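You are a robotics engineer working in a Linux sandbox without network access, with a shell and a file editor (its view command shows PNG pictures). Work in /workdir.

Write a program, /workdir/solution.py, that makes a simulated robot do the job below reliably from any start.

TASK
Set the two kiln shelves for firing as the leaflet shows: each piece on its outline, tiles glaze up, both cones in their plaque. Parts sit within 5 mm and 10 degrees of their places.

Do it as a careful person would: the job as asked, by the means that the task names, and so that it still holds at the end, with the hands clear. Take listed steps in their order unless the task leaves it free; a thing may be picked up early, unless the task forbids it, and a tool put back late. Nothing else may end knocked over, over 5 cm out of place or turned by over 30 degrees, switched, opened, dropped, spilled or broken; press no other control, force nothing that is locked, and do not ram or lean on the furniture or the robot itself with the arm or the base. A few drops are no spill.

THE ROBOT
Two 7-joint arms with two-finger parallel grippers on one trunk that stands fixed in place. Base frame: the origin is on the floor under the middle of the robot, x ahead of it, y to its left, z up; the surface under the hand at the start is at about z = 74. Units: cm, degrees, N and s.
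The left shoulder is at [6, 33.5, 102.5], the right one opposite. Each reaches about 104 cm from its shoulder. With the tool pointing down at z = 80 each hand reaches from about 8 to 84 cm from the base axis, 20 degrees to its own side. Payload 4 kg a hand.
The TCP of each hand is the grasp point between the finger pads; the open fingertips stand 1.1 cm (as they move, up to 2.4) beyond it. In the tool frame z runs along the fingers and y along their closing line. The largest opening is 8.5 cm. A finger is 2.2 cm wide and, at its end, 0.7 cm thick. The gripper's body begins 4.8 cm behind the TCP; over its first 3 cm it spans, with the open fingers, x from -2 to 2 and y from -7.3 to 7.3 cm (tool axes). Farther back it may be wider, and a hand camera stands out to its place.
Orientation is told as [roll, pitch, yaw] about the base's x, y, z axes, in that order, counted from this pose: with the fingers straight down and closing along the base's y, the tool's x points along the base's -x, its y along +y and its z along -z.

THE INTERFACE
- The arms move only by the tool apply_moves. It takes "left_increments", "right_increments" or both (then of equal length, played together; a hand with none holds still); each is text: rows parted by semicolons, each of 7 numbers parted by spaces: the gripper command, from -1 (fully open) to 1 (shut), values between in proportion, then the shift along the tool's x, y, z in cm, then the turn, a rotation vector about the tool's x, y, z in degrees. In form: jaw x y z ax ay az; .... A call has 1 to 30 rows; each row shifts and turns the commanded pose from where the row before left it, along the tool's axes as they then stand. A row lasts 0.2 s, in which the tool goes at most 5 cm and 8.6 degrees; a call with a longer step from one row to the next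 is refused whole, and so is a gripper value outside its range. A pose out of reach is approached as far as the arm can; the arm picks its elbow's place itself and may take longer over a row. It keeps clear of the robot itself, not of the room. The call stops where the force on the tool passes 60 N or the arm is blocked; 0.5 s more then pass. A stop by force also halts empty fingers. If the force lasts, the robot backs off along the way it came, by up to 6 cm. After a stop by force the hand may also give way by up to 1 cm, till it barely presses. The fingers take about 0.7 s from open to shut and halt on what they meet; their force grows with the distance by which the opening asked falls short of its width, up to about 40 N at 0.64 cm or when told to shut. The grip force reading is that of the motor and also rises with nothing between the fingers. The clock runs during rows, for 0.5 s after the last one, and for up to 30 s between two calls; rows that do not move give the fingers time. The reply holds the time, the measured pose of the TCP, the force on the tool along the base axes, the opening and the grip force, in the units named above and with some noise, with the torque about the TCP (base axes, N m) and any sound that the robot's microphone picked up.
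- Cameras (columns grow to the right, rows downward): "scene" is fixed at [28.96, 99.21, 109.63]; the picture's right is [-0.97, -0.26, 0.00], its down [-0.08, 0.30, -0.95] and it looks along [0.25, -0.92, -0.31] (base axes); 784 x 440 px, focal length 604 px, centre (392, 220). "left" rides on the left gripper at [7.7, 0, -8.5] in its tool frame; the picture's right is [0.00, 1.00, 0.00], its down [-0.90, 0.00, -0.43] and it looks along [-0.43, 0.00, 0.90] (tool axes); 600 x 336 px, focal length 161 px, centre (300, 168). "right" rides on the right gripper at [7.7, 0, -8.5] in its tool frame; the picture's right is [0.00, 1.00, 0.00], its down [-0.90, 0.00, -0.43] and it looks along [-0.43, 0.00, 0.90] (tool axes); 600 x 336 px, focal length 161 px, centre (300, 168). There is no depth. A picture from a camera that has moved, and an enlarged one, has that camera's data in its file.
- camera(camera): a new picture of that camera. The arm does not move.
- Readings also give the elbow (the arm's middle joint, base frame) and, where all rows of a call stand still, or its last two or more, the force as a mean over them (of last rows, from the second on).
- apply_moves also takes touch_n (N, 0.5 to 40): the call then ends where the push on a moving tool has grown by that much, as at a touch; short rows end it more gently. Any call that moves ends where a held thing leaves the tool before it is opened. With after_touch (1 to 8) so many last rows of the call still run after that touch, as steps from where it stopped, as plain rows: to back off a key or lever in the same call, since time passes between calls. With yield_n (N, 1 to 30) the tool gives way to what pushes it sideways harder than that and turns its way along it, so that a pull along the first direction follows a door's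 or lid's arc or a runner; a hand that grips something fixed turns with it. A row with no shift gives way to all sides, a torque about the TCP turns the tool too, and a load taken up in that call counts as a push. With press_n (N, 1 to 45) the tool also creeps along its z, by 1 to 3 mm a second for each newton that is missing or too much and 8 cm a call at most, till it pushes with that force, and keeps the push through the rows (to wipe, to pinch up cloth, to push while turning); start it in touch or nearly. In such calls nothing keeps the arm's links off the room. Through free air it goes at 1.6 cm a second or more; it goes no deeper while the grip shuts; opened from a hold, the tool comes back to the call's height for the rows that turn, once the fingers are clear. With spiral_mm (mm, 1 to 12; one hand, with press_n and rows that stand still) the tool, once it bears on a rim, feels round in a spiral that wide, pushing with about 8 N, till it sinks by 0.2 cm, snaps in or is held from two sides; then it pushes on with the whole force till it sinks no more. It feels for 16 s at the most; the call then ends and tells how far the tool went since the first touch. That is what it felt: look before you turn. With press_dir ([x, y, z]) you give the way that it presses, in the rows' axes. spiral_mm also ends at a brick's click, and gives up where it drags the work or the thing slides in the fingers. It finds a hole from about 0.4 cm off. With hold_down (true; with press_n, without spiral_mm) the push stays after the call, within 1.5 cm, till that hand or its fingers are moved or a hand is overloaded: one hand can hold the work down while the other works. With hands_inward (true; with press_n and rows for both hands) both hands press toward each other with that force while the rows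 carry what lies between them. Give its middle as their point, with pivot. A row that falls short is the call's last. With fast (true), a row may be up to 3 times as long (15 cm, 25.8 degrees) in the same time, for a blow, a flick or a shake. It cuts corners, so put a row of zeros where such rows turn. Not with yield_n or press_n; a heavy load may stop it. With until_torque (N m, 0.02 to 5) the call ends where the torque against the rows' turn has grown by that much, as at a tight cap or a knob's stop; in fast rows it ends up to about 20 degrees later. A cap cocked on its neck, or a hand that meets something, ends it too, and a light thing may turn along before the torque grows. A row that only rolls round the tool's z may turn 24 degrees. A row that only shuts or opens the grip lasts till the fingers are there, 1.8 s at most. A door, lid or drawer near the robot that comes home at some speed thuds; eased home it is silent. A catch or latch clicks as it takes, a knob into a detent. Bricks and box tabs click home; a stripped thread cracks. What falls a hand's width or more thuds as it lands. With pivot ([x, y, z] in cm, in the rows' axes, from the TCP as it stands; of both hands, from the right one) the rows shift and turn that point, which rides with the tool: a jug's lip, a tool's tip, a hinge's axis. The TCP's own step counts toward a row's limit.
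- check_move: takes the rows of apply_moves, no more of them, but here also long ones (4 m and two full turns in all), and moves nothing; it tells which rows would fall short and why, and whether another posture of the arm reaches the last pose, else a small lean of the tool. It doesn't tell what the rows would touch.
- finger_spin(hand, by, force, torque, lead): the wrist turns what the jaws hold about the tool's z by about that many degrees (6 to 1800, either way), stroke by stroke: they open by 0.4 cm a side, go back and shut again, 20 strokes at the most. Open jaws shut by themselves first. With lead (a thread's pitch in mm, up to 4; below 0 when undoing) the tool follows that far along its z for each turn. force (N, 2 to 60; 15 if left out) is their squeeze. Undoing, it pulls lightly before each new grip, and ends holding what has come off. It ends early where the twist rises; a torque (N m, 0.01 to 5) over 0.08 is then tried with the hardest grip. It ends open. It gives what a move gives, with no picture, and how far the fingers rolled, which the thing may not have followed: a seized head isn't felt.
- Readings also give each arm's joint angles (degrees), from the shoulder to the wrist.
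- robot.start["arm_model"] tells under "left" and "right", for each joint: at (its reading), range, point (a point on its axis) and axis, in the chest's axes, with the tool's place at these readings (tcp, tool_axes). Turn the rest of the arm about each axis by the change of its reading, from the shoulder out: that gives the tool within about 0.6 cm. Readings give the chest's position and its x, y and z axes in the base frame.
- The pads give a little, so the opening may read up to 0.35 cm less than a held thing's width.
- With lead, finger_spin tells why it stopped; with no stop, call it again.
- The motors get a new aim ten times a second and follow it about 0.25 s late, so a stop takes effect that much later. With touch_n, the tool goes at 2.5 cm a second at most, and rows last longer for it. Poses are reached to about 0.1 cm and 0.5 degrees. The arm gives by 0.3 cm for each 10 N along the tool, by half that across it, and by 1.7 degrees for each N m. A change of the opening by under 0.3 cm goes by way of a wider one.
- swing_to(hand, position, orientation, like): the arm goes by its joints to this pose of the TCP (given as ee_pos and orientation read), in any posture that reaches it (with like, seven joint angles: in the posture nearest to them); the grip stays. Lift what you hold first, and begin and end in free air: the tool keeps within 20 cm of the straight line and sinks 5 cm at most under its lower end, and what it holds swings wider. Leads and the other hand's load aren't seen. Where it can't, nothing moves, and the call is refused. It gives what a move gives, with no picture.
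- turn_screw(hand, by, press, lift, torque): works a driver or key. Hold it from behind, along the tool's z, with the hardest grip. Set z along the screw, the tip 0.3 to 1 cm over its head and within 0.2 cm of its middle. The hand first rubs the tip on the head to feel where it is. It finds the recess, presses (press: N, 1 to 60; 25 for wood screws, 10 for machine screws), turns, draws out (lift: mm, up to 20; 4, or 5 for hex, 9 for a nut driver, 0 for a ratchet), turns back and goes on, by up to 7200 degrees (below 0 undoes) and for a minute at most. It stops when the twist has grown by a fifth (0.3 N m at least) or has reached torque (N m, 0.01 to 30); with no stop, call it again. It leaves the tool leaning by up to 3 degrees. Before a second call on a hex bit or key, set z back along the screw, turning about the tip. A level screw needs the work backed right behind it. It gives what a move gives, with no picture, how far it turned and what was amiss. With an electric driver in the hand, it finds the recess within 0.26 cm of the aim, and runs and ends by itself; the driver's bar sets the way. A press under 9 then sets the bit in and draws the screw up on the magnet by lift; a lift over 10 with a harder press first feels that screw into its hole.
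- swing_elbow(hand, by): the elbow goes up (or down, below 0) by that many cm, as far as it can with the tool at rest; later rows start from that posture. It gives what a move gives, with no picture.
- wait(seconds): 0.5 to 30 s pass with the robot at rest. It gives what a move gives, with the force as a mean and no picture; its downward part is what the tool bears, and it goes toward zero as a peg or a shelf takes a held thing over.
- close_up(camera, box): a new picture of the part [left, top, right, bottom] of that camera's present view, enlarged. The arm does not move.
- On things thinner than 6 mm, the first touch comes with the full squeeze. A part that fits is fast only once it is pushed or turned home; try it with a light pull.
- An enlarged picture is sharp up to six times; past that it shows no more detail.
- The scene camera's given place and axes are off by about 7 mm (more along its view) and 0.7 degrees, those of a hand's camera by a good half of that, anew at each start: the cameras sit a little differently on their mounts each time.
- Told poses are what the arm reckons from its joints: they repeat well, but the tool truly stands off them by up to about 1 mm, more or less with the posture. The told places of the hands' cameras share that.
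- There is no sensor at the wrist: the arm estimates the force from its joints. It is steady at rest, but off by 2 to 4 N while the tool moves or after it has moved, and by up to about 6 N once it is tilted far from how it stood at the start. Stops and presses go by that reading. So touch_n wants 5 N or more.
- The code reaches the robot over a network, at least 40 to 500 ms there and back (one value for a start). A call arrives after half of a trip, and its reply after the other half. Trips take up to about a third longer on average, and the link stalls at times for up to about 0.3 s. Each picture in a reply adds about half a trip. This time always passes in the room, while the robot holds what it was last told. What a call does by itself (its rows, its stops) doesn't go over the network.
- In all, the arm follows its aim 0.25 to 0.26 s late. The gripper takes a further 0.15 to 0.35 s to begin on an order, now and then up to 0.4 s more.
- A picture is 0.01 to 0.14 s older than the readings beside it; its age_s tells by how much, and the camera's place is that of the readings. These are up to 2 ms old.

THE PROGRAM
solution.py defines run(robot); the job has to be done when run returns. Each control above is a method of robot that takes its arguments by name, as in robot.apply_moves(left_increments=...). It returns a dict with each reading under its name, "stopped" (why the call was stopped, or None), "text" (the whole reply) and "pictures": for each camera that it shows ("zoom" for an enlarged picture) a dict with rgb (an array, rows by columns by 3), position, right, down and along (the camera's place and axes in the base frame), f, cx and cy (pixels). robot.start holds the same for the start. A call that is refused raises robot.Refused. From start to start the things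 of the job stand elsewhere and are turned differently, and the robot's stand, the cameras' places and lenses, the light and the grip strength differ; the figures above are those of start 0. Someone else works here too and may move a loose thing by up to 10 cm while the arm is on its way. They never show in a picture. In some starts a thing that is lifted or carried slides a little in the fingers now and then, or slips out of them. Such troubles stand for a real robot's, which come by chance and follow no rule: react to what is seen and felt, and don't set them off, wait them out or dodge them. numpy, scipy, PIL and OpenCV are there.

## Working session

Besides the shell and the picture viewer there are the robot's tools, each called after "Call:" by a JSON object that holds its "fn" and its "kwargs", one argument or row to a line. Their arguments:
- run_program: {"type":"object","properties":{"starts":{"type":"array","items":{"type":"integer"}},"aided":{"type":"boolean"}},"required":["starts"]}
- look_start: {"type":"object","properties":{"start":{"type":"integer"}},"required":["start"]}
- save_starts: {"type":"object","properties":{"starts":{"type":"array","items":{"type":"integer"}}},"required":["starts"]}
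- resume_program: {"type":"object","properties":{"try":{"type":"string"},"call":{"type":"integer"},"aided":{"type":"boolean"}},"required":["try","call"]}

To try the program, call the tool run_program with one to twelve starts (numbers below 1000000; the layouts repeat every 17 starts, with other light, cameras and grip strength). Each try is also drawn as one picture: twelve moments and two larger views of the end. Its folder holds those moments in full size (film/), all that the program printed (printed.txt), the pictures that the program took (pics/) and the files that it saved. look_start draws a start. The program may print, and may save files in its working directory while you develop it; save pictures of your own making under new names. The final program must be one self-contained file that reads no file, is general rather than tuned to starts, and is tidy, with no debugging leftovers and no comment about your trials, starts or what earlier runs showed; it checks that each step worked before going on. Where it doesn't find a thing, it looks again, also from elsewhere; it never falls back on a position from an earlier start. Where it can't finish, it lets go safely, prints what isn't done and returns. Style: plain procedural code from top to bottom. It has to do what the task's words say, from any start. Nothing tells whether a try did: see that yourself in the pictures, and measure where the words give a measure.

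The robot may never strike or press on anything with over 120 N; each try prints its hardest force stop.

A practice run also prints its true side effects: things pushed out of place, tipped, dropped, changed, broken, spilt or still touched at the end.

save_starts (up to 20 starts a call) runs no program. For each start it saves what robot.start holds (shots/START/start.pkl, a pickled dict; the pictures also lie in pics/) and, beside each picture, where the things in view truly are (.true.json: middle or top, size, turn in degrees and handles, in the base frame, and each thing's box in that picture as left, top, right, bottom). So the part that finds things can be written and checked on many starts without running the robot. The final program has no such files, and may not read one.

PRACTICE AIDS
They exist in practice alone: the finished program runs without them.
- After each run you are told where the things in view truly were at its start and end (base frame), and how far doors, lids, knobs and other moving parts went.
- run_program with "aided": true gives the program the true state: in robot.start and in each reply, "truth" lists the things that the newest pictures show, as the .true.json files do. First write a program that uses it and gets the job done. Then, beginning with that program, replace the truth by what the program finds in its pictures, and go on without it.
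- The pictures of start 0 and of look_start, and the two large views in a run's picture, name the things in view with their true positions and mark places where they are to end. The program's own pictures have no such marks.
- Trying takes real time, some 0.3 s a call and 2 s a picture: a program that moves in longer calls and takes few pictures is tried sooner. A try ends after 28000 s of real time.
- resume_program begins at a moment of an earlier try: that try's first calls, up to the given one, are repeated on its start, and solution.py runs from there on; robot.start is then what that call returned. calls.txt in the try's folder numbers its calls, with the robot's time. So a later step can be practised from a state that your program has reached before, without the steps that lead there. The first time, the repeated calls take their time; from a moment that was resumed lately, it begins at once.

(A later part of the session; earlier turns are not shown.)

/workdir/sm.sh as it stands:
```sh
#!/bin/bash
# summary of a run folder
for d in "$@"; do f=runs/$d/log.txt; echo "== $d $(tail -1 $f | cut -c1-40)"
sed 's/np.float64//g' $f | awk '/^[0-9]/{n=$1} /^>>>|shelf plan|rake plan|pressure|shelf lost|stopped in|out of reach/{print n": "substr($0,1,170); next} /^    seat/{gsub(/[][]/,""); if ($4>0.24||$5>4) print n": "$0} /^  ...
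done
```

Call:
{"fn": "run_program", "kwargs": {
  "starts": [63,64,65,66,67,68,69,70,71,72,73,74]
}}

```text
start 63: the program ran to its end; ended at 987 s after 541 calls; force stops 0; side effects: none; picture: runs/039_start63/film.png
truly, at the start (base frame, cm): bottom shelf middle [50.6, -25.4, 75.1], turned 30.0 degrees; upper shelf middle [51.1, 12.6, 78.2], turned -90.0 degrees; small hexagon middle [60.8, -52.9, 74.5], turned 47.0 degrees; small hexagon middle [87.9, -42.6, 74.5], turned 163.0 degrees; small hexagon middle [74.6, -53.2, 74.5], turned -129.0 degrees; small hexagon middle [45.4, -58.5, 74.5], turned -179.0 degrees; small hexagon middle [57.1, -64.9, 74.5], turned 16.0 degrees; small hexagon middle [43.1, -48.9, 74.5], turned -9.0 degrees; small hexagon middle [69.1, -64.5, 74.5], turned -1.0 degrees; small hexagon middle [76.2, -41.1, 74.5], turned 0.0 degrees; shelf prop middle [89.8, -31.4, 76.5], turned -85.0 degrees; shelf prop middle [62.1, 18.7, 76.5], turned 145.0 degrees; shelf prop middle [72.4, -12.5, 76.5], turned 6.0 degrees; shelf prop middle [63.6, -1.1, 76.5], turned 13.0 degrees; small oblong middle [85.1, 26.5, 74.5], turned 70.0 degrees; short liner middle [70.2, 6.9, 74.5], turned -38.0 degrees
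truly, at the end (base frame, cm): bottom shelf middle [50.6, -25.4, 75.1], turned 30.0 degrees; upper shelf middle [50.5, -25.3, 82.0], turned -150.0 degrees; small hexagon middle [52.1, -28.3, 76.7], turned 30.0 degrees; small hexagon middle [48.8, -34.0, 76.7], turned 90.0 degrees; small hexagon middle [59.0, -28.4, 76.7], turned -150.0 degrees; small hexagon middle [55.5, -22.5, 76.7], turned -90.0 degrees; small hexagon middle [42.3, -22.5, 76.7], turned -30.0 degrees; small hexagon middle [52.3, -16.7, 76.7], turned 89.0 degrees; shelf prop middle [42.9, -36.2, 78.7], turned -150.0 degrees; shelf prop middle [63.6, -24.5, 78.7], turned 30.0 degrees; small oblong middle [59.4, -24.3, 83.3], turned 30.0 degrees; short liner middle [55.6, -17.5, 83.3], turned 29.0 degrees; witness cone middle [49.1, -23.0, 86.4], turned 30.0 degrees; small oblong middle [41.5, -26.4, 83.3], turned -150.0 degrees; short liner middle [45.4, -33.1, 83.3], turned 30.0 degrees; witness cone middle [51.9, -27.8, 86.4], turned 30.0 degrees
The hexagon slipped out of the fingers; looking for it.
The oblong slipped out of the fingers; looking for it.
Both shelves are set.

start 64: the program ran to its end; ended at 635 s after 388 calls; force stops 0; side effects: none; picture: runs/039_start64/film.png
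truly, at the start (base frame, cm): bottom shelf middle [58.3, -5.0, 75.1], turned -90.0 degrees; upper shelf middle [55.2, 31.9, 78.2], turned -88.0 degrees; small hexagon middle [35.8, -7.9, 74.5], turned 44.0 degrees; small hexagon middle [61.3, -24.3, 74.5], turned 0.0 degrees; small hexagon middle [75.7, -37.6, 74.5], turned -39.0 degrees; small hexagon middle [45.4, -31.8, 74.5], turned 150.0 degrees; small hexagon middle [69.7, -26.2, 74.5], turned -114.0 degrees; small hexagon middle [84.6, -21.0, 74.5], turned 89.0 degrees; small hexagon middle [51.2, -44.2, 74.5], turned -37.0 degrees; small hexagon middle [75.5, -17.2, 74.5], turned -80.0 degrees; shelf prop middle [76.8, -4.1, 76.5], turned 106.0 degrees; shelf prop middle [75.9, 3.3, 76.5], turned -85.0 degrees; shelf prop middle [74.9, 41.6, 76.5], turned 142.0 degrees; shelf prop middle [56.8, 14.4, 76.5], turned 102.0 degrees; small oblong middle [40.4, 22.6, 74.5], turned -110.0 degrees; short liner middle [87.5, 38.8, 74.5], turned 124.0 degrees
truly, at the end (base frame, cm): bottom shelf middle [58.3, -5.0, 75.1], turned -90.0 degrees; upper shelf middle [58.4, -5.0, 82.0], turned -90.0 degrees; small hexagon middle [51.7, -10.8, 76.7], turned -30.0 degrees; small hexagon middle [51.7, 0.8, 76.7], turned -30.0 degrees; shelf prop middle [52.6, -16.9, 78.7], turned 91.0 degrees; small oblong middle [54.6, -13.2, 83.3], turned 89.0 degrees; short liner middle [62.5, -13.4, 83.3], turned 89.0 degrees; witness cone middle [61.2, -5.0, 86.4], turned -92.0 degrees; small oblong middle [62.0, 3.3, 83.3], turned -91.0 degrees; short liner middle [54.1, 3.4, 83.3], turned 90.0 degrees; witness cone middle [55.6, -4.9, 86.4], turned -91.0 degrees; cone plaque middle [58.4, -5.0, 83.4], turned 89.0 degrees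; insulator bead middle [50.8, -70.0, 75.0], turned -93.0 degrees; insulator bead middle [57.8, -73.0, 75.0], turned -88.0 degrees; wire holder middle [66.8, -81.0, 75.7], turned -90.0 degrees; wooden rest middle [55.2, 31.9, 75.7], turned -88.0 degrees
The oblong was not where the fingers closed; looking again.
Both shelves are set.

start 65: the program ran to its end; ended at 609 s after 366 calls; force stops 0; side effects: none; picture: runs/039_start65/film.png
truly, at the start (base frame, cm): bottom shelf middle [57.3, -16.6, 75.1], turned -91.0 degrees; upper shelf middle [58.8, 23.8, 78.2], turned -87.0 degrees; small hexagon middle [38.7, -22.7, 74.5], turned -68.0 degrees; small hexagon middle [32.6, -33.3, 74.5], turned 57.0 degrees; small hexagon middle [88.1, -30.8, 74.5], turned 95.0 degrees; small hexagon middle [45.7, -42.8, 74.5], turned -9.0 degrees; small hexagon middle [52.8, -54.9, 74.5], turned -173.0 degrees; small hexagon middle [78.6, -46.7, 74.5], turned -74.0 degrees; small hexagon middle [75.2, -29.2, 74.5], turned -108.0 degrees; small hexagon middle [56.6, -36.8, 74.5], turned -13.0 degrees; shelf prop middle [67.5, -43.8, 76.5], turned 4.0 degrees; shelf prop middle [39.6, -6.7, 76.5], turned 15.0 degrees; shelf prop middle [75.3, -19.7, 76.5], turned -3.0 degrees; shelf prop middle [72.7, -5.3, 76.5], turned 134.0 degrees; small oblong middle [64.5, 5.6, 74.5], turned -96.0 degrees; short liner middle [72.7, 18.6, 74.5], turned -97.0 degrees
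truly, at the end (base frame, cm): bottom shelf middle [57.3, -16.6, 75.1], turned -91.0 degrees; upper shelf middle [57.2, -16.6, 82.0], turned -91.0 degrees; small hexagon middle [57.4, -10.7, 76.7], turned 29.0 degrees; small hexagon middle [50.5, -22.3, 76.7], turned 89.0 degrees; small hexagon middle [63.8, -22.4, 76.7], turned 89.0 degrees; small hexagon middle [57.1, -22.5, 76.7], turned -31.0 degrees; small hexagon middle [64.2, -10.9, 76.7], turned -31.0 degrees; small hexagon middle [50.8, -10.6, 76.7], turned -151.0 degrees; small hexagon middle [54.0, -16.5, 76.7], turned -31.0 degrees; shelf prop middle [51.5, -28.3, 78.7], turned -1.0 degrees; shelf prop middle [52.1, -4.6, 78.7], turned -1.0 degrees; shelf prop middle [62.7, -28.5, 78.7], turned -1.0 degrees; small oblong middle [61.1, -8.5, 83.3], turned -91.0 degrees; short liner middle [61.4, -25.0, 83.3], turned -91.0 degrees; witness cone middle [60.2, -16.7, 86.4], turned 89.0 degrees; small oblong middle [53.5, -24.7, 83.3], turned 89.0 degrees
Both shelves are set.

start 66: the program ran to its end; ended at 708 s after 405 calls; force stops 0; side effects: none; picture: runs/039_start66/film.png
truly, at the start (base frame, cm): bottom shelf middle [58.3, -25.0, 75.1], turned -90.0 degrees; upper shelf middle [51.7, 13.5, 78.2], turned -75.0 degrees; small hexagon middle [36.7, -26.5, 74.5], turned -44.0 degrees; small hexagon middle [59.9, -54.9, 74.5], turned -75.0 degrees; small hexagon middle [60.4, -46.2, 74.5], turned -73.0 degrees; small hexagon middle [44.4, -64.3, 74.5], turned 164.0 degrees; small hexagon middle [36.2, -40.8, 74.5], turned 57.0 degrees; small hexagon middle [50.4, -48.4, 74.5], turned -166.0 degrees; small hexagon middle [73.6, -42.0, 74.5], turned -86.0 degrees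; small hexagon middle [89.4, -43.0, 74.5], turned -61.0 degrees; shelf prop middle [35.5, -13.2, 76.5], turned -108.0 degrees; shelf prop middle [60.1, -5.6, 76.5], turned -125.0 degrees; shelf prop middle [73.3, -10.2, 76.5], turned -109.0 degrees; shelf prop middle [73.2, 28.5, 76.5], turned 54.0 degrees; small oblong middle [68.7, 3.4, 74.5], turned 31.0 degrees; short liner middle [70.5, 15.8, 74.5], turned -136.0 degrees
truly, at the end (base frame, cm): bottom shelf middle [58.3, -25.0, 75.1], turned -90.0 degrees; upper shelf middle [58.3, -24.9, 82.0], turned -90.0 degrees; small hexagon middle [51.6, -19.1, 76.7], turned -91.0 degrees; small hexagon middle [51.7, -30.7, 76.7], turned 89.0 degrees; shelf prop middle [52.9, -36.7, 78.7], turned -90.0 degrees; shelf prop middle [64.0, -36.7, 78.7], turned -90.0 degrees; small oblong middle [61.8, -16.6, 83.3], turned 90.0 degrees; short liner middle [54.1, -16.7, 83.3], turned 90.0 degrees; witness cone middle [55.4, -24.8, 86.4], turned -90.0 degrees; small oblong middle [54.8, -33.2, 83.3], turned 90.0 degrees; short liner middle [62.6, -33.3, 83.3], turned 90.0 degrees; witness cone middle [61.0, -24.6, 86.4], turned -90.0 degrees; cone plaque middle [58.2, -24.6, 83.4], turned -89.0 degrees; insulator bead middle [50.8, -90.0, 75.0], turned -93.0 degrees; insulator bead middle [57.8, -93.0, 75.0], turned -88.0 degrees
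Both shelves are set.

start 67: the program ran to its end; ended at 649 s after 352 calls; force stops 0; side effects: none; picture: runs/039_start67/film.png
truly, at the start (base frame, cm): bottom shelf middle [46.7, -21.0, 75.1], turned 131.0 degrees; upper shelf middle [53.9, 9.1, 78.2], turned -88.0 degrees; small hexagon middle [51.0, -47.2, 74.5], turned -77.0 degrees; small hexagon middle [39.6, -50.9, 74.5], turned 28.0 degrees; small hexagon middle [69.6, -45.6, 74.5], turned -54.0 degrees; small hexagon middle [47.1, -59.6, 74.5], turned -94.0 degrees; small hexagon middle [58.1, -58.6, 74.5], turned -115.0 degrees; small hexagon middle [70.9, -55.4, 74.5], turned -88.0 degrees; small hexagon middle [74.8, -35.9, 74.5], turned -57.0 degrees; small hexagon middle [82.0, -48.5, 74.5], turned 38.0 degrees; shelf prop middle [85.8, -39.9, 76.5], turned -17.0 degrees; shelf prop middle [74.6, -8.7, 76.5], turned 21.0 degrees; shelf prop middle [73.9, -20.6, 76.5], turned -147.0 degrees; shelf prop middle [67.7, 5.0, 76.5], turned 149.0 degrees; small oblong middle [30.2, 20.5, 74.5], turned 1.0 degrees; short liner middle [77.5, 21.3, 74.5], turned -155.0 degrees
truly, at the end (base frame, cm): bottom shelf middle [46.7, -21.0, 75.1], turned 131.0 degrees; upper shelf middle [46.8, -21.0, 82.0], turned -49.0 degrees; small hexagon middle [44.2, -23.0, 76.7], turned -49.0 degrees; small hexagon middle [37.9, -20.9, 76.7], turned -49.0 degrees; small hexagon middle [45.4, -29.7, 76.7], turned 11.0 degrees; small hexagon middle [48.0, -12.1, 76.7], turned 11.0 degrees; small hexagon middle [55.6, -21.0, 76.7], turned 71.0 degrees; shelf prop middle [58.6, -26.1, 78.7], turned -49.0 degrees; shelf prop middle [50.2, -33.5, 78.7], turned -49.0 degrees; shelf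 prop middle [43.3, -8.4, 78.7], turned -139.0 degrees; shelf prop middle [34.8, -15.7, 78.7], turned 130.0 degrees; small oblong middle [49.5, -29.5, 83.3], turned -49.0 degrees; short liner middle [38.1, -17.5, 83.3], turned 131.0 degrees; witness cone middle [48.8, -19.4, 86.4], turned -49.0 degrees; small oblong middle [44.0, -12.3, 83.3], turned -49.0 degrees; short liner middle [55.5, -24.6, 83.3], turned -49.0 degrees
Both shelves are set.

start 68: the program ran to its end; ended at 693 s after 372 calls; force stops 0; side effects: none; picture: runs/039_start68/film.png
truly, at the start (base frame, cm): bottom shelf middle [58.0, -14.5, 75.1], turned -89.0 degrees; upper shelf middle [49.9, 23.0, 78.2], turned -67.0 degrees; small hexagon middle [40.5, -23.6, 74.5], turned -2.0 degrees; small hexagon middle [69.3, -55.6, 74.5], turned 91.0 degrees; small hexagon middle [75.9, -27.3, 74.5], turned -124.0 degrees; small hexagon middle [45.8, -35.8, 74.5], turned -137.0 degrees; small hexagon middle [44.0, -45.9, 74.5], turned 149.0 degrees; small hexagon middle [60.3, -41.5, 74.5], turned 56.0 degrees; small hexagon middle [70.8, -46.4, 74.5], turned 178.0 degrees; small hexagon middle [87.4, -44.4, 74.5], turned 101.0 degrees; shelf prop middle [68.7, -37.6, 76.5], turned 119.0 degrees; shelf prop middle [75.1, -0.7, 76.5], turned -137.0 degrees; shelf prop middle [74.5, -17.0, 76.5], turned -29.0 degrees; shelf prop middle [70.5, 6.8, 76.5], turned -159.0 degrees; small oblong middle [75.1, 46.4, 74.5], turned 95.0 degrees; short liner middle [80.7, 36.8, 74.5], turned -92.0 degrees
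truly, at the end (base frame, cm): bottom shelf middle [58.0, -14.5, 75.1], turned -89.0 degrees; upper shelf middle [57.9, -14.6, 82.0], turned -89.0 degrees; small hexagon middle [51.4, -20.4, 76.7], turned 151.0 degrees; small hexagon middle [64.6, -8.7, 76.7], turned -90.0 degrees; small hexagon middle [54.7, -14.6, 76.7], turned -90.0 degrees; small hexagon middle [51.2, -8.8, 76.7], turned 150.0 degrees; small hexagon middle [58.0, -20.3, 76.7], turned -90.0 degrees; small hexagon middle [64.8, -20.2, 76.7], turned 90.0 degrees; shelf prop middle [52.3, -2.8, 78.7], turned 90.0 degrees; shelf prop middle [52.6, -26.6, 78.7], turned -179.0 degrees; shelf prop middle [63.5, -2.5, 78.7], turned 0.0 degrees; shelf prop middle [63.7, -26.3, 78.7], turned -179.0 degrees; small oblong middle [54.5, -23.1, 83.3], turned -89.0 degrees; short liner middle [62.1, -22.9, 83.3], turned -89.0 degrees; witness cone middle [60.6, -14.9, 86.4], turned -88.0 degrees; small oblong middle [61.3, -6.4, 83.3], turned -89.0 degrees
Both shelves are set.

start 69: the program ran to its end; ended at 701 s after 416 calls; force stops 0; side effects: none; picture: runs/039_start69/film.png
truly, at the start (base frame, cm): bottom shelf middle [53.7, -11.0, 75.1], turned 54.0 degrees; upper shelf middle [51.6, 22.1, 78.2], turned -65.0 degrees; small hexagon middle [51.1, -41.9, 74.5], turned -78.0 degrees; small hexagon middle [59.0, -36.4, 74.5], turned -81.0 degrees; small hexagon middle [68.0, -38.6, 74.5], turned -104.0 degrees; small hexagon middle [35.2, -36.1, 74.5], turned -1.0 degrees; small hexagon middle [44.6, -51.1, 74.5], turned 122.0 degrees; small hexagon middle [62.2, -48.8, 74.5], turned 27.0 degrees; small hexagon middle [82.8, -44.7, 74.5], turned -85.0 degrees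; small hexagon middle [79.1, -34.7, 74.5], turned 43.0 degrees; shelf prop middle [76.0, -8.5, 76.5], turned 1.0 degrees; shelf prop middle [85.3, -26.7, 76.5], turned 66.0 degrees; shelf prop middle [69.7, 14.5, 76.5], turned -109.0 degrees; shelf prop middle [70.9, 22.6, 76.5], turned 120.0 degrees; small oblong middle [71.7, 29.7, 74.5], turned 173.0 degrees; short liner middle [74.8, 14.0, 74.5], turned -82.0 degrees
truly, at the end (base frame, cm): bottom shelf middle [53.7, -11.0, 75.1], turned 54.0 degrees; upper shelf middle [53.6, -11.0, 82.0], turned -126.0 degrees; small hexagon middle [56.5, -13.0, 76.7], turned -126.0 degrees; small hexagon middle [44.9, -11.7, 76.7], turned -6.0 degrees; small hexagon middle [51.8, -2.3, 76.7], turned -126.0 degrees; small hexagon middle [55.7, -19.5, 76.7], turned -126.0 degrees; small hexagon middle [62.6, -10.4, 76.7], turned 53.0 degrees; shelf prop middle [42.2, -17.2, 78.7], turned -36.0 degrees; shelf prop middle [51.3, -23.8, 78.7], turned 144.0 degrees; small oblong middle [61.4, -6.4, 83.3], turned -126.0 degrees; short liner middle [52.1, -20.2, 83.3], turned -126.0 degrees; witness cone middle [56.1, -12.7, 86.4], turned 54.0 degrees; small oblong middle [46.0, -15.5, 83.3], turned 54.0 degrees; short liner middle [55.2, -1.9, 83.3], turned -126.0 degrees; witness cone middle [51.5, -9.3, 86.4], turned 53.0 degrees; cone plaque middle [53.8, -11.0, 83.4], turned 54.0 degrees
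The hexagon slipped out of the fingers; looking for it.
Both shelves are set.

start 70: the program ran to its end; ended at 631 s after 354 calls; force stops 0; side effects: none; picture: runs/039_start70/film.png
truly, at the start (base frame, cm): bottom shelf middle [51.4, -5.8, 75.1], turned 2.0 degrees; upper shelf middle [51.0, 33.6, 78.2], turned -83.0 degrees; small hexagon middle [51.7, -27.2, 74.5], turned 0.0 degrees; small hexagon middle [61.2, -44.5, 74.5], turned -150.0 degrees; small hexagon middle [41.6, -25.5, 74.5], turned -4.0 degrees; small hexagon middle [49.1, -38.9, 74.5], turned -39.0 degrees; small hexagon middle [85.3, -37.4, 74.5], turned 17.0 degrees; small hexagon middle [63.1, -28.4, 74.5], turned -97.0 degrees; small hexagon middle [86.4, -15.4, 74.5], turned -98.0 degrees; small hexagon middle [76.5, -25.6, 74.5], turned -87.0 degrees; shelf prop middle [71.8, 2.3, 76.5], turned -114.0 degrees; shelf prop middle [61.8, 11.8, 76.5], turned 133.0 degrees; shelf prop middle [71.5, -13.8, 76.5], turned 158.0 degrees; shelf prop middle [42.8, 12.5, 76.5], turned 125.0 degrees; small oblong middle [67.0, 22.7, 74.5], turned 126.0 degrees; short liner middle [76.3, 28.6, 74.5], turned -89.0 degrees
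truly, at the end (base frame, cm): bottom shelf middle [51.4, -5.8, 75.1], turned 2.0 degrees; upper shelf middle [51.4, -5.8, 82.0], turned 2.0 degrees; small hexagon middle [57.0, 1.1, 76.7], turned -58.0 degrees; small hexagon middle [45.6, -6.0, 76.7], turned -58.0 degrees; small hexagon middle [45.9, -12.7, 76.7], turned -58.0 degrees; small hexagon middle [51.5, -9.1, 76.7], turned -58.0 degrees; small hexagon middle [45.4, 0.7, 76.7], turned 2.0 degrees; shelf prop middle [39.9, -11.8, 78.7], turned -178.0 degrees; small oblong middle [43.1, -2.6, 83.3], turned -177.0 degrees; short liner middle [59.6, -1.4, 83.3], turned 2.0 degrees; witness cone middle [51.8, -8.5, 86.4], turned 2.0 degrees; small oblong middle [59.9, -9.0, 83.3], turned 3.0 degrees; short liner middle [43.3, -10.3, 83.3], turned 2.0 degrees; witness cone middle [51.6, -2.9, 86.4], turned 3.0 degrees; cone plaque middle [51.7, -5.8, 83.4], turned -178.0 degrees; insulator bead middle [50.8, -70.0, 75.0], turned -93.0 degrees
Both shelves are set.

start 71: the program ran to its end; ended at 698 s after 419 calls; force stops 0; side effects: none; picture: runs/039_start71/film.png
truly, at the start (base frame, cm): bottom shelf middle [43.2, -9.3, 75.1], turned 52.0 degrees; upper shelf middle [52.8, 20.9, 78.2], turned -89.0 degrees; small hexagon middle [56.3, -39.3, 74.5], turned -58.0 degrees; small hexagon middle [71.8, -55.8, 74.5], turned -97.0 degrees; small hexagon middle [91.9, -30.8, 74.5], turned -89.0 degrees; small hexagon middle [49.9, -48.2, 74.5], turned -156.0 degrees; small hexagon middle [42.6, -35.4, 74.5], turned -113.0 degrees; small hexagon middle [66.4, -43.3, 74.5], turned 25.0 degrees; small hexagon middle [72.0, -33.5, 74.5], turned -47.0 degrees; small hexagon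 middle [87.1, -41.6, 74.5], turned 32.0 degrees; shelf prop middle [67.1, 3.1, 76.5], turned 19.0 degrees; shelf prop middle [65.3, -15.0, 76.5], turned -31.0 degrees; shelf prop middle [65.4, 21.9, 76.5], turned -83.0 degrees; shelf prop middle [65.0, -8.1, 76.5], turned -106.0 degrees; small oblong middle [31.9, 17.0, 74.5], turned 129.0 degrees; short liner middle [70.3, 13.8, 74.5], turned 61.0 degrees
truly, at the end (base frame, cm): bottom shelf middle [43.2, -9.3, 75.1], turned 52.0 degrees; upper shelf middle [43.3, -9.3, 82.0], turned -129.0 degrees; small hexagon middle [45.9, -11.3, 76.7], turned -68.0 degrees; small hexagon middle [52.2, -8.9, 76.7], turned -69.0 degrees; small hexagon middle [44.8, -18.1, 76.7], turned 171.0 degrees; small hexagon middle [39.6, -13.9, 76.7], turned -68.0 degrees; small hexagon middle [46.8, -4.8, 76.7], turned 112.0 degrees; shelf prop middle [40.5, -21.9, 78.7], turned -38.0 degrees; shelf prop middle [31.6, -15.1, 78.7], turned -128.0 degrees; small oblong middle [51.4, -5.2, 83.3], turned 51.0 degrees; short liner middle [45.2, -0.2, 83.3], turned -128.0 degrees; witness cone middle [45.6, -10.9, 86.4], turned -129.0 degrees; small oblong middle [35.4, -13.7, 83.3], turned 51.0 degrees; short liner middle [41.3, -18.3, 83.3], turned -129.0 degrees; witness cone middle [41.2, -7.4, 86.4], turned -129.0 degrees; cone plaque middle [43.4, -9.2, 83.4], turned -129.0 degrees
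The hexagon was not where the fingers closed; looking again.
Both shelves are set.

start 72: the program ran to its end; ended at 738 s after 423 calls; force stops 0; side effects: none; picture: runs/039_start72/film.png
truly, at the start (base frame, cm): bottom shelf middle [45.9, -15.1, 75.1], turned 127.0 degrees; upper shelf middle [62.6, 16.9, 78.2], turned -89.0 degrees; small hexagon middle [55.7, -42.3, 74.5], turned -113.0 degrees; small hexagon middle [62.1, -51.6, 74.5], turned 59.0 degrees; small hexagon middle [75.1, -47.7, 74.5], turned 34.0 degrees; small hexagon middle [44.4, -41.0, 74.5], turned 114.0 degrees; small hexagon middle [48.8, -53.7, 74.5], turned -8.0 degrees; small hexagon middle [97.1, -27.5, 74.5], turned -139.0 degrees; small hexagon middle [78.8, -31.1, 74.5], turned -4.0 degrees; small hexagon middle [74.3, -57.7, 74.5], turned -155.0 degrees; shelf prop middle [68.7, -30.2, 76.5], turned -145.0 degrees; shelf prop middle [79.4, -20.0, 76.5], turned -42.0 degrees; shelf prop middle [76.0, -1.8, 76.5], turned -159.0 degrees; shelf prop middle [67.1, -22.2, 76.5], turned 174.0 degrees; small oblong middle [68.8, -2.4, 74.5], turned -99.0 degrees; short liner middle [74.3, 13.7, 74.5], turned -67.0 degrees
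truly, at the end (base frame, cm): bottom shelf middle [45.9, -15.1, 75.1], turned 127.0 degrees; upper shelf middle [45.9, -15.1, 82.0], turned -53.0 degrees; small hexagon middle [37.1, -14.4, 76.7], turned 67.0 degrees; small hexagon middle [43.2, -17.1, 76.7], turned 126.0 degrees; small hexagon middle [54.8, -15.8, 76.7], turned -174.0 degrees; small hexagon middle [47.8, -6.5, 76.7], turned 67.0 degrees; small hexagon middle [44.0, -23.8, 76.7], turned -54.0 degrees; shelf prop middle [57.3, -21.3, 78.7], turned -143.0 degrees; shelf prop middle [48.4, -27.9, 78.7], turned 127.0 degrees; shelf prop middle [34.4, -9.0, 78.7], turned -143.0 degrees; small oblong middle [47.9, -23.9, 83.3], turned 127.0 degrees; short liner middle [37.5, -10.9, 83.3], turned -52.0 degrees; witness cone middle [48.5, -13.5, 86.4], turned -52.0 degrees; small oblong middle [43.6, -6.3, 83.3], turned -53.0 degrees; short liner middle [54.1, -19.1, 83.3], turned 127.0 degrees; witness cone middle [44.0, -16.9, 86.4], turned -53.0 degrees
Both shelves are set.

start 73: the program ran to its end; ended at 819 s after 449 calls; force stops 0; side effects: none; picture: runs/039_start73/film.png
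truly, at the start (base frame, cm): bottom shelf middle [58.3, -20.0, 75.1], turned -90.0 degrees; upper shelf middle [55.5, 12.2, 78.2], turned -90.0 degrees; small hexagon middle [37.4, -26.0, 74.5], turned 104.0 degrees; small hexagon middle [50.0, -51.5, 74.5], turned -137.0 degrees; small hexagon middle [28.9, -47.4, 74.5], turned -103.0 degrees; small hexagon middle [78.0, -33.7, 74.5], turned -95.0 degrees; small hexagon middle [67.4, -61.5, 74.5], turned -172.0 degrees; small hexagon middle [41.0, -41.4, 74.5], turned -173.0 degrees; small hexagon middle [66.8, -41.4, 74.5], turned -164.0 degrees; small hexagon middle [92.5, -35.8, 74.5], turned 156.0 degrees; shelf prop middle [76.3, -12.8, 76.5], turned -108.0 degrees; shelf prop middle [54.9, -42.4, 76.5], turned -5.0 degrees; shelf prop middle [36.0, -4.8, 76.5], turned -141.0 degrees; shelf prop middle [66.7, -0.8, 76.5], turned 69.0 degrees; small oblong middle [72.0, 12.5, 74.5], turned -24.0 degrees; short liner middle [73.5, 26.1, 74.5], turned -87.0 degrees
truly, at the end (base frame, cm): bottom shelf middle [58.3, -20.0, 75.1], turned -90.0 degrees; upper shelf middle [58.4, -19.9, 82.0], turned -90.0 degrees; small hexagon middle [51.7, -25.7, 76.7], turned -30.0 degrees; small hexagon middle [51.6, -14.2, 76.7], turned -150.0 degrees; small hexagon middle [65.0, -14.2, 76.7], turned -90.0 degrees; small hexagon middle [65.0, -25.8, 76.7], turned 150.0 degrees; shelf prop middle [64.0, -31.8, 78.7], turned -90.0 degrees; shelf prop middle [52.6, -31.7, 78.7], turned 90.0 degrees; small oblong middle [62.1, -11.5, 83.3], turned -90.0 degrees; short liner middle [62.7, -28.2, 83.3], turned -89.0 degrees; witness cone middle [55.7, -20.1, 86.4], turned -91.0 degrees; small oblong middle [55.0, -28.3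, 83.3], turned -90.0 degrees; short liner middle [54.2, -11.7, 83.3], turned -90.0 degrees; witness cone middle [61.1, -20.2, 86.4], turned -90.0 degrees; cone plaque middle [58.4, -20.1, 83.4], turned 90.0 degrees; insulator bead middle [50.8, -85.0, 75.0], turned -93.0 degrees
The hexagon slipped out of the fingers; looking for it.
The hexagon slipped out of the fingers; looking for it.
The prop slipped out of the fingers; looking for it.
Both shelves are set.

start 74: the program ran to its end; ended at 586 s after 370 calls; force stops 0; side effects: none; picture: runs/039_start74/film.png
truly, at the start (base frame, cm): bottom shelf middle [58.3, -20.0, 75.1], turned -90.0 degrees; upper shelf middle [56.0, 19.8, 78.2], turned -87.0 degrees; small hexagon middle [39.0, -26.3, 74.5], turned -37.0 degrees; small hexagon middle [64.9, -41.0, 74.5], turned -105.0 degrees; small hexagon middle [39.6, -36.7, 74.5], turned 49.0 degrees; small hexagon middle [53.9, -55.1, 74.5], turned -46.0 degrees; small hexagon middle [39.0, -47.2, 74.5], turned -124.0 degrees; small hexagon middle [79.8, -46.0, 74.5], turned 93.0 degrees; small hexagon middle [88.4, -33.8, 74.5], turned -172.0 degrees; small hexagon middle [74.7, -27.1, 74.5], turned 55.0 degrees; shelf prop middle [70.0, -51.4, 76.5], turned -179.0 degrees; shelf prop middle [74.4, -5.6, 76.5], turned 64.0 degrees; shelf prop middle [54.0, 1.3, 76.5], turned 175.0 degrees; shelf prop middle [71.8, 0.4, 76.5], turned -91.0 degrees; small oblong middle [72.0, 21.1, 74.5], turned 8.0 degrees; short liner middle [74.2, 8.7, 74.5], turned -80.0 degrees
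truly, at the end (base frame, cm): bottom shelf middle [58.3, -20.0, 75.1], turned -90.0 degrees; upper shelf middle [58.3, -20.0, 82.0], turned -90.0 degrees; small hexagon middle [51.6, -14.2, 76.7], turned -150.0 degrees; small hexagon middle [51.6, -25.8, 76.7], turned 150.0 degrees; shelf prop middle [63.9, -31.7, 78.7], turned 0.0 degrees; shelf prop middle [52.7, -31.8, 78.7], turned -90.0 degrees; small oblong middle [54.7, -28.2, 83.3], turned -90.0 degrees; short liner middle [54.1, -11.6, 83.3], turned -90.0 degrees; witness cone middle [55.4, -19.9, 86.4], turned 90.0 degrees; small oblong middle [61.9, -11.8, 83.3], turned 90.0 degrees; short liner middle [62.5, -28.3, 83.3], turned 89.0 degrees; witness cone middle [60.9, -20.0, 86.4], turned 89.0 degrees; cone plaque middle [58.2, -20.0, 83.4], turned -91.0 degrees; insulator bead middle [50.8, -85.0, 75.0], turned -93.0 degrees; insulator bead middle [57.8, -88.0, 75.0], turned -88.0 degrees
Both shelves are set.
```

```bash
cd /workdir; ./sm.sh 039_start63 039_start64 039_start65 039_start66 039_start67 039_start68 039_start69 039_start70 039_start71 039_start72 039_start73 039_start74 2>&1 | grep -v "shelf plan\|pressure\|rake plan" | cut -c1-170; for s in 64 66 68 69 70 71 73 74; do echo $s $(grep -E "(inspect|seat) plaque" runs/039_start$s/log.txt | tail -2); done
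```

```text
== 039_start63 real 1128.5569243431091 cpu 80.503708536
61: 61 apply_moves  121.4 right n10 [54.56, -34.88, 80.18] [0.1, 0.2, 154.7] gap 3.88 F[0.9, -1.4, 1.0] j[9, 41, 18, 98, -17, 44, -8] stopped in row 8 (right hand): the h
61: >>> The hexagon slipped out of the fingers; looking for it.
358: 358 apply_moves  658.7 left n3 [84.94, 26.62, 77.64] [-0.1, 29.8, 150.0] gap 0.37 F[-0.2, -1.0, 1.6] j[-8, 67, -18, 54, 0, 35, 34] stopped in row 3 (left hand): the 
377: 377 apply_moves  693.8 left n14 [59.63, 19.86, 82.44] [-0.1, 0.0, 93.3] gap 3.88 F[0.3, -2.2, 0.4] j[3, 47, -20, 81, 18, 55, 60] stopped in row 7 (left hand): the he
377: >>> The oblong slipped out of the fingers; looking for it.
397:     in hand oblong  0.05 -0.01  0.81  0.01  3.59 -0.02 0.87 0.76
496:     inspect liner 1 0.64 False 0.36 0.11
540:     inspect liner 1 0.68 False 0.36 0.24
541: >>> Both shelves are set.
== 039_start64 real 796.6762554645538 cpu 47.551991478
318: >>> The oblong was not where the fingers closed; looking again.
388: >>> Both shelves are set.
== 039_start65 real 790.9704511165619 cpu 37.124555049
66:     seat hexagon 1 0.26 0.08
293:     in hand oblong  0.97 -0.01  0.17 -0.01 -0.15  0.09 1.0 0.91
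366: >>> Both shelves are set.
== 039_start66 real 886.4630746841431 cpu 49.929906259
268:     seat plaque 0 0.26 0.58
279:     lowered to  0.04 -0.1   0.32
290:     in hand liner -0.16 -0.    0.16 -0.08 -3.36  0.2  1.0 1.53
311:     in hand oblong -0.16  0.01  0.39 -0.02 -5.96  0.17 0.98 1.26
321:     seat oblong 0 0.31 0.29
392:     inspect plaque 0 0.8 False 0.33 0.73
392:     inspect liner 1 0.7 False 0.33 0.03
395:     seat plaque 0 0.31 0.59
405: >>> Both shelves are set.
== 039_start67 real 792.0283832550049 cpu 41.118029819
348:     inspect cone 1 0.93 False 0.31 0.01
352: >>> Both shelves are set.
== 039_start68 real 837.0415344238281 cpu 46.943513671
311: 311 apply_moves  573.9 left n3 [81.17, 36.86, 77.67] [0.1, 14.8, -179.9] gap 0.25 F[0.3, -1.6, 0.5] j[1, 66, 13, 47, -16, 53, 11] stopped in row 3 (left hand): the f
313: 313 apply_moves  580.0 left n3 [73.47, 23.02, 80.46] [0.2, 16.1, -179.9] gap 0.21 F[0.0, -0.9, 1.3] j[17, 53, 15, 71, -14, 41, 0] stopped in row 3 (left hand): the h
372: >>> Both shelves are set.
== 039_start69 real 891.0386848449707 cpu 50.886734006
114: 114 apply_moves  201.0 right n11 [70.3, -21.62, 80.39] [-0.1, 12.2, 169.5] gap 3.89 F[-0.4, 3.0, -0.5] j[19, 52, 15, 73, -10, 45, -16] stopped in row 7 (right hand):
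114: >>> The hexagon slipped out of the fingers; looking for it.
165:     lowered to 0.04 0.03 0.29
237:     inspect hexagon 5 0.54 False 0.07 0.61
416: >>> Both shelves are set.
== 039_start70 real 771.5856292247772 cpu 40.944155821
276:     seat liner 0 0.27 0.21
354: >>> Both shelves are set.
== 039_start71 real 859.6398632526398 cpu 55.877077965
66:     seat hexagon 1 0.26 0.05
71: >>> The hexagon was not where the fingers closed; looking again.
330: 330 apply_moves  547.4 left n3 [91.32, 24.55, 77.56] [-0.1, 45.1, 149.9] gap 0.28 F[0.2, -0.3, 0.9] j[-8, 72, -17, 51, -27, 23, 60] stopped in row 3 (left hand): the
402:     seat cone 1 0.26 1.41
409:     inspect liner 1 0.94 False 0.35 0.08
409:     inspect cone 1 0.99 False 0.34 0.31
415:     seat cone 0 0.28 0.45
418:     seat cone 1 0.33 0.17
419: >>> Both shelves are set.
== 039_start72 real 884.7630541324615 cpu 58.262559514
138: 138 apply_moves  236.7 right n5 [43.81, -24.17, 79.07] [-0.1, 14.0, -113.5] gap 5.08 F[0.1, -2.0, 2.1] j[-12, 34, -20, 124, -4, 17, 66] stopped in row 5 (right hand)
148: 148 apply_moves  255.8 right n3 [96.3, -27.88, 77.54] [0.1, 45.1, -150.1] gap 0.24 F[0.3, -1.0, 1.0] j[-8, 82, -15, 26, -20, 37, 52] stopped in row 3 (right hand): t
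339: 339 apply_moves  590.5 left n3 [92.72, 29.66, 77.67] [-0.1, 30.2, -179.8] gap 0.00 F[-0.4, -1.0, 2.2] j[5, 76, 9, 29, -9, 45, 0] stopped in row 3 (left hand): the fo
358: 358 apply_moves  623.4 left n3 [86.62, 29.55, 77.69] [0.0, 30.1, -150.0] gap 0.12 F[-0.5, 1.0, 0.7] j[18, 71, 28, 45, -8, 43, -39] stopped in row 3 (left hand): the 
385: 385 apply_moves  668.3 left n5 [53.7, -18.52, 85.51] [0.0, 22.6, 127.0] gap 1.88 F[0.0, -1.5, 2.6] j[38, 50, -16, 72, 15, 37, -3] stopped in row 5 (left hand): the f
385:     lowered to -0.   -0.01  0.48
423: >>> Both shelves are set.
== 039_start73 real 977.0372095108032 cpu 61.286319246
57: 57 apply_moves  121.2 right n13 [61.61, -19.92, 80.25] [0.1, 0.1, -149.8] gap 3.89 F[1.0, 1.5, 0.9] j[15, 49, 4, 78, -3, 53, 19] stopped in row 13 (right hand): the h
57: >>> The hexagon slipped out of the fingers; looking for it.
73:     seat hexagon 1 0.47 0.42
79: 79 apply_moves  157.3 right n5 [61.66, -20.0, 80.27] [-0.1, 0.1, -149.8] gap 3.89 F[0.4, 0.6, 1.8] j[14, 49, 3, 78, -3, 53, 19] stopped in row 5 (right hand): the hel
79: >>> The hexagon slipped out of the fingers; looking for it.
95:     seat hexagon 1 0.4  1.14
219: 219 apply_moves  395.5 right n13 [57.51, -31.94, 85.47] [-0.2, -0.2, 176.2] gap 1.60 F[-0.6, 4.5, 1.3] j[-9, 40, -17, 87, 13, 54, -15] stopped in row 7 (right hand):
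219: >>> The prop slipped out of the fingers; looking for it.
389:     seat oblong 0 0.29 0.41
436:     inspect liner 1 0.66 False 0.31 0.02
449: >>> Both shelves are set.
== 039_start74 real 740.2141959667206 cpu 38.311115737
214:     inspect hexagon 6 0.54 False 0.2  3.61
370: >>> Both shelves are set.
64 seat plaque 0 [0.05 0.3 ] inspect plaque 0 0.74 False [0.04 1.47]
66 inspect plaque 0 0.8 False [0.33 0.73] seat plaque 0 [0.31 0.59]
68 seat plaque 0 [0.14 1.83] inspect plaque 0 0.88 False [0.27 0.38]
69 seat plaque 0 [0.17 0.27] inspect plaque 0 0.6 False [0.16 0.61]
70 seat plaque 0 [0.24 0.29] inspect plaque 0 0.88 False [0.28 0.14]
71 seat plaque 0 [0.22 0.33] inspect plaque 0 0.78 False [0.13 0.02]
73 inspect plaque 0 0.6 False [0.14 0.34] seat plaque 0 [0.14 0.98]
74 inspect plaque 0 0.65 False [0.17 0.37] seat plaque 0 [0.08 0.57]
```

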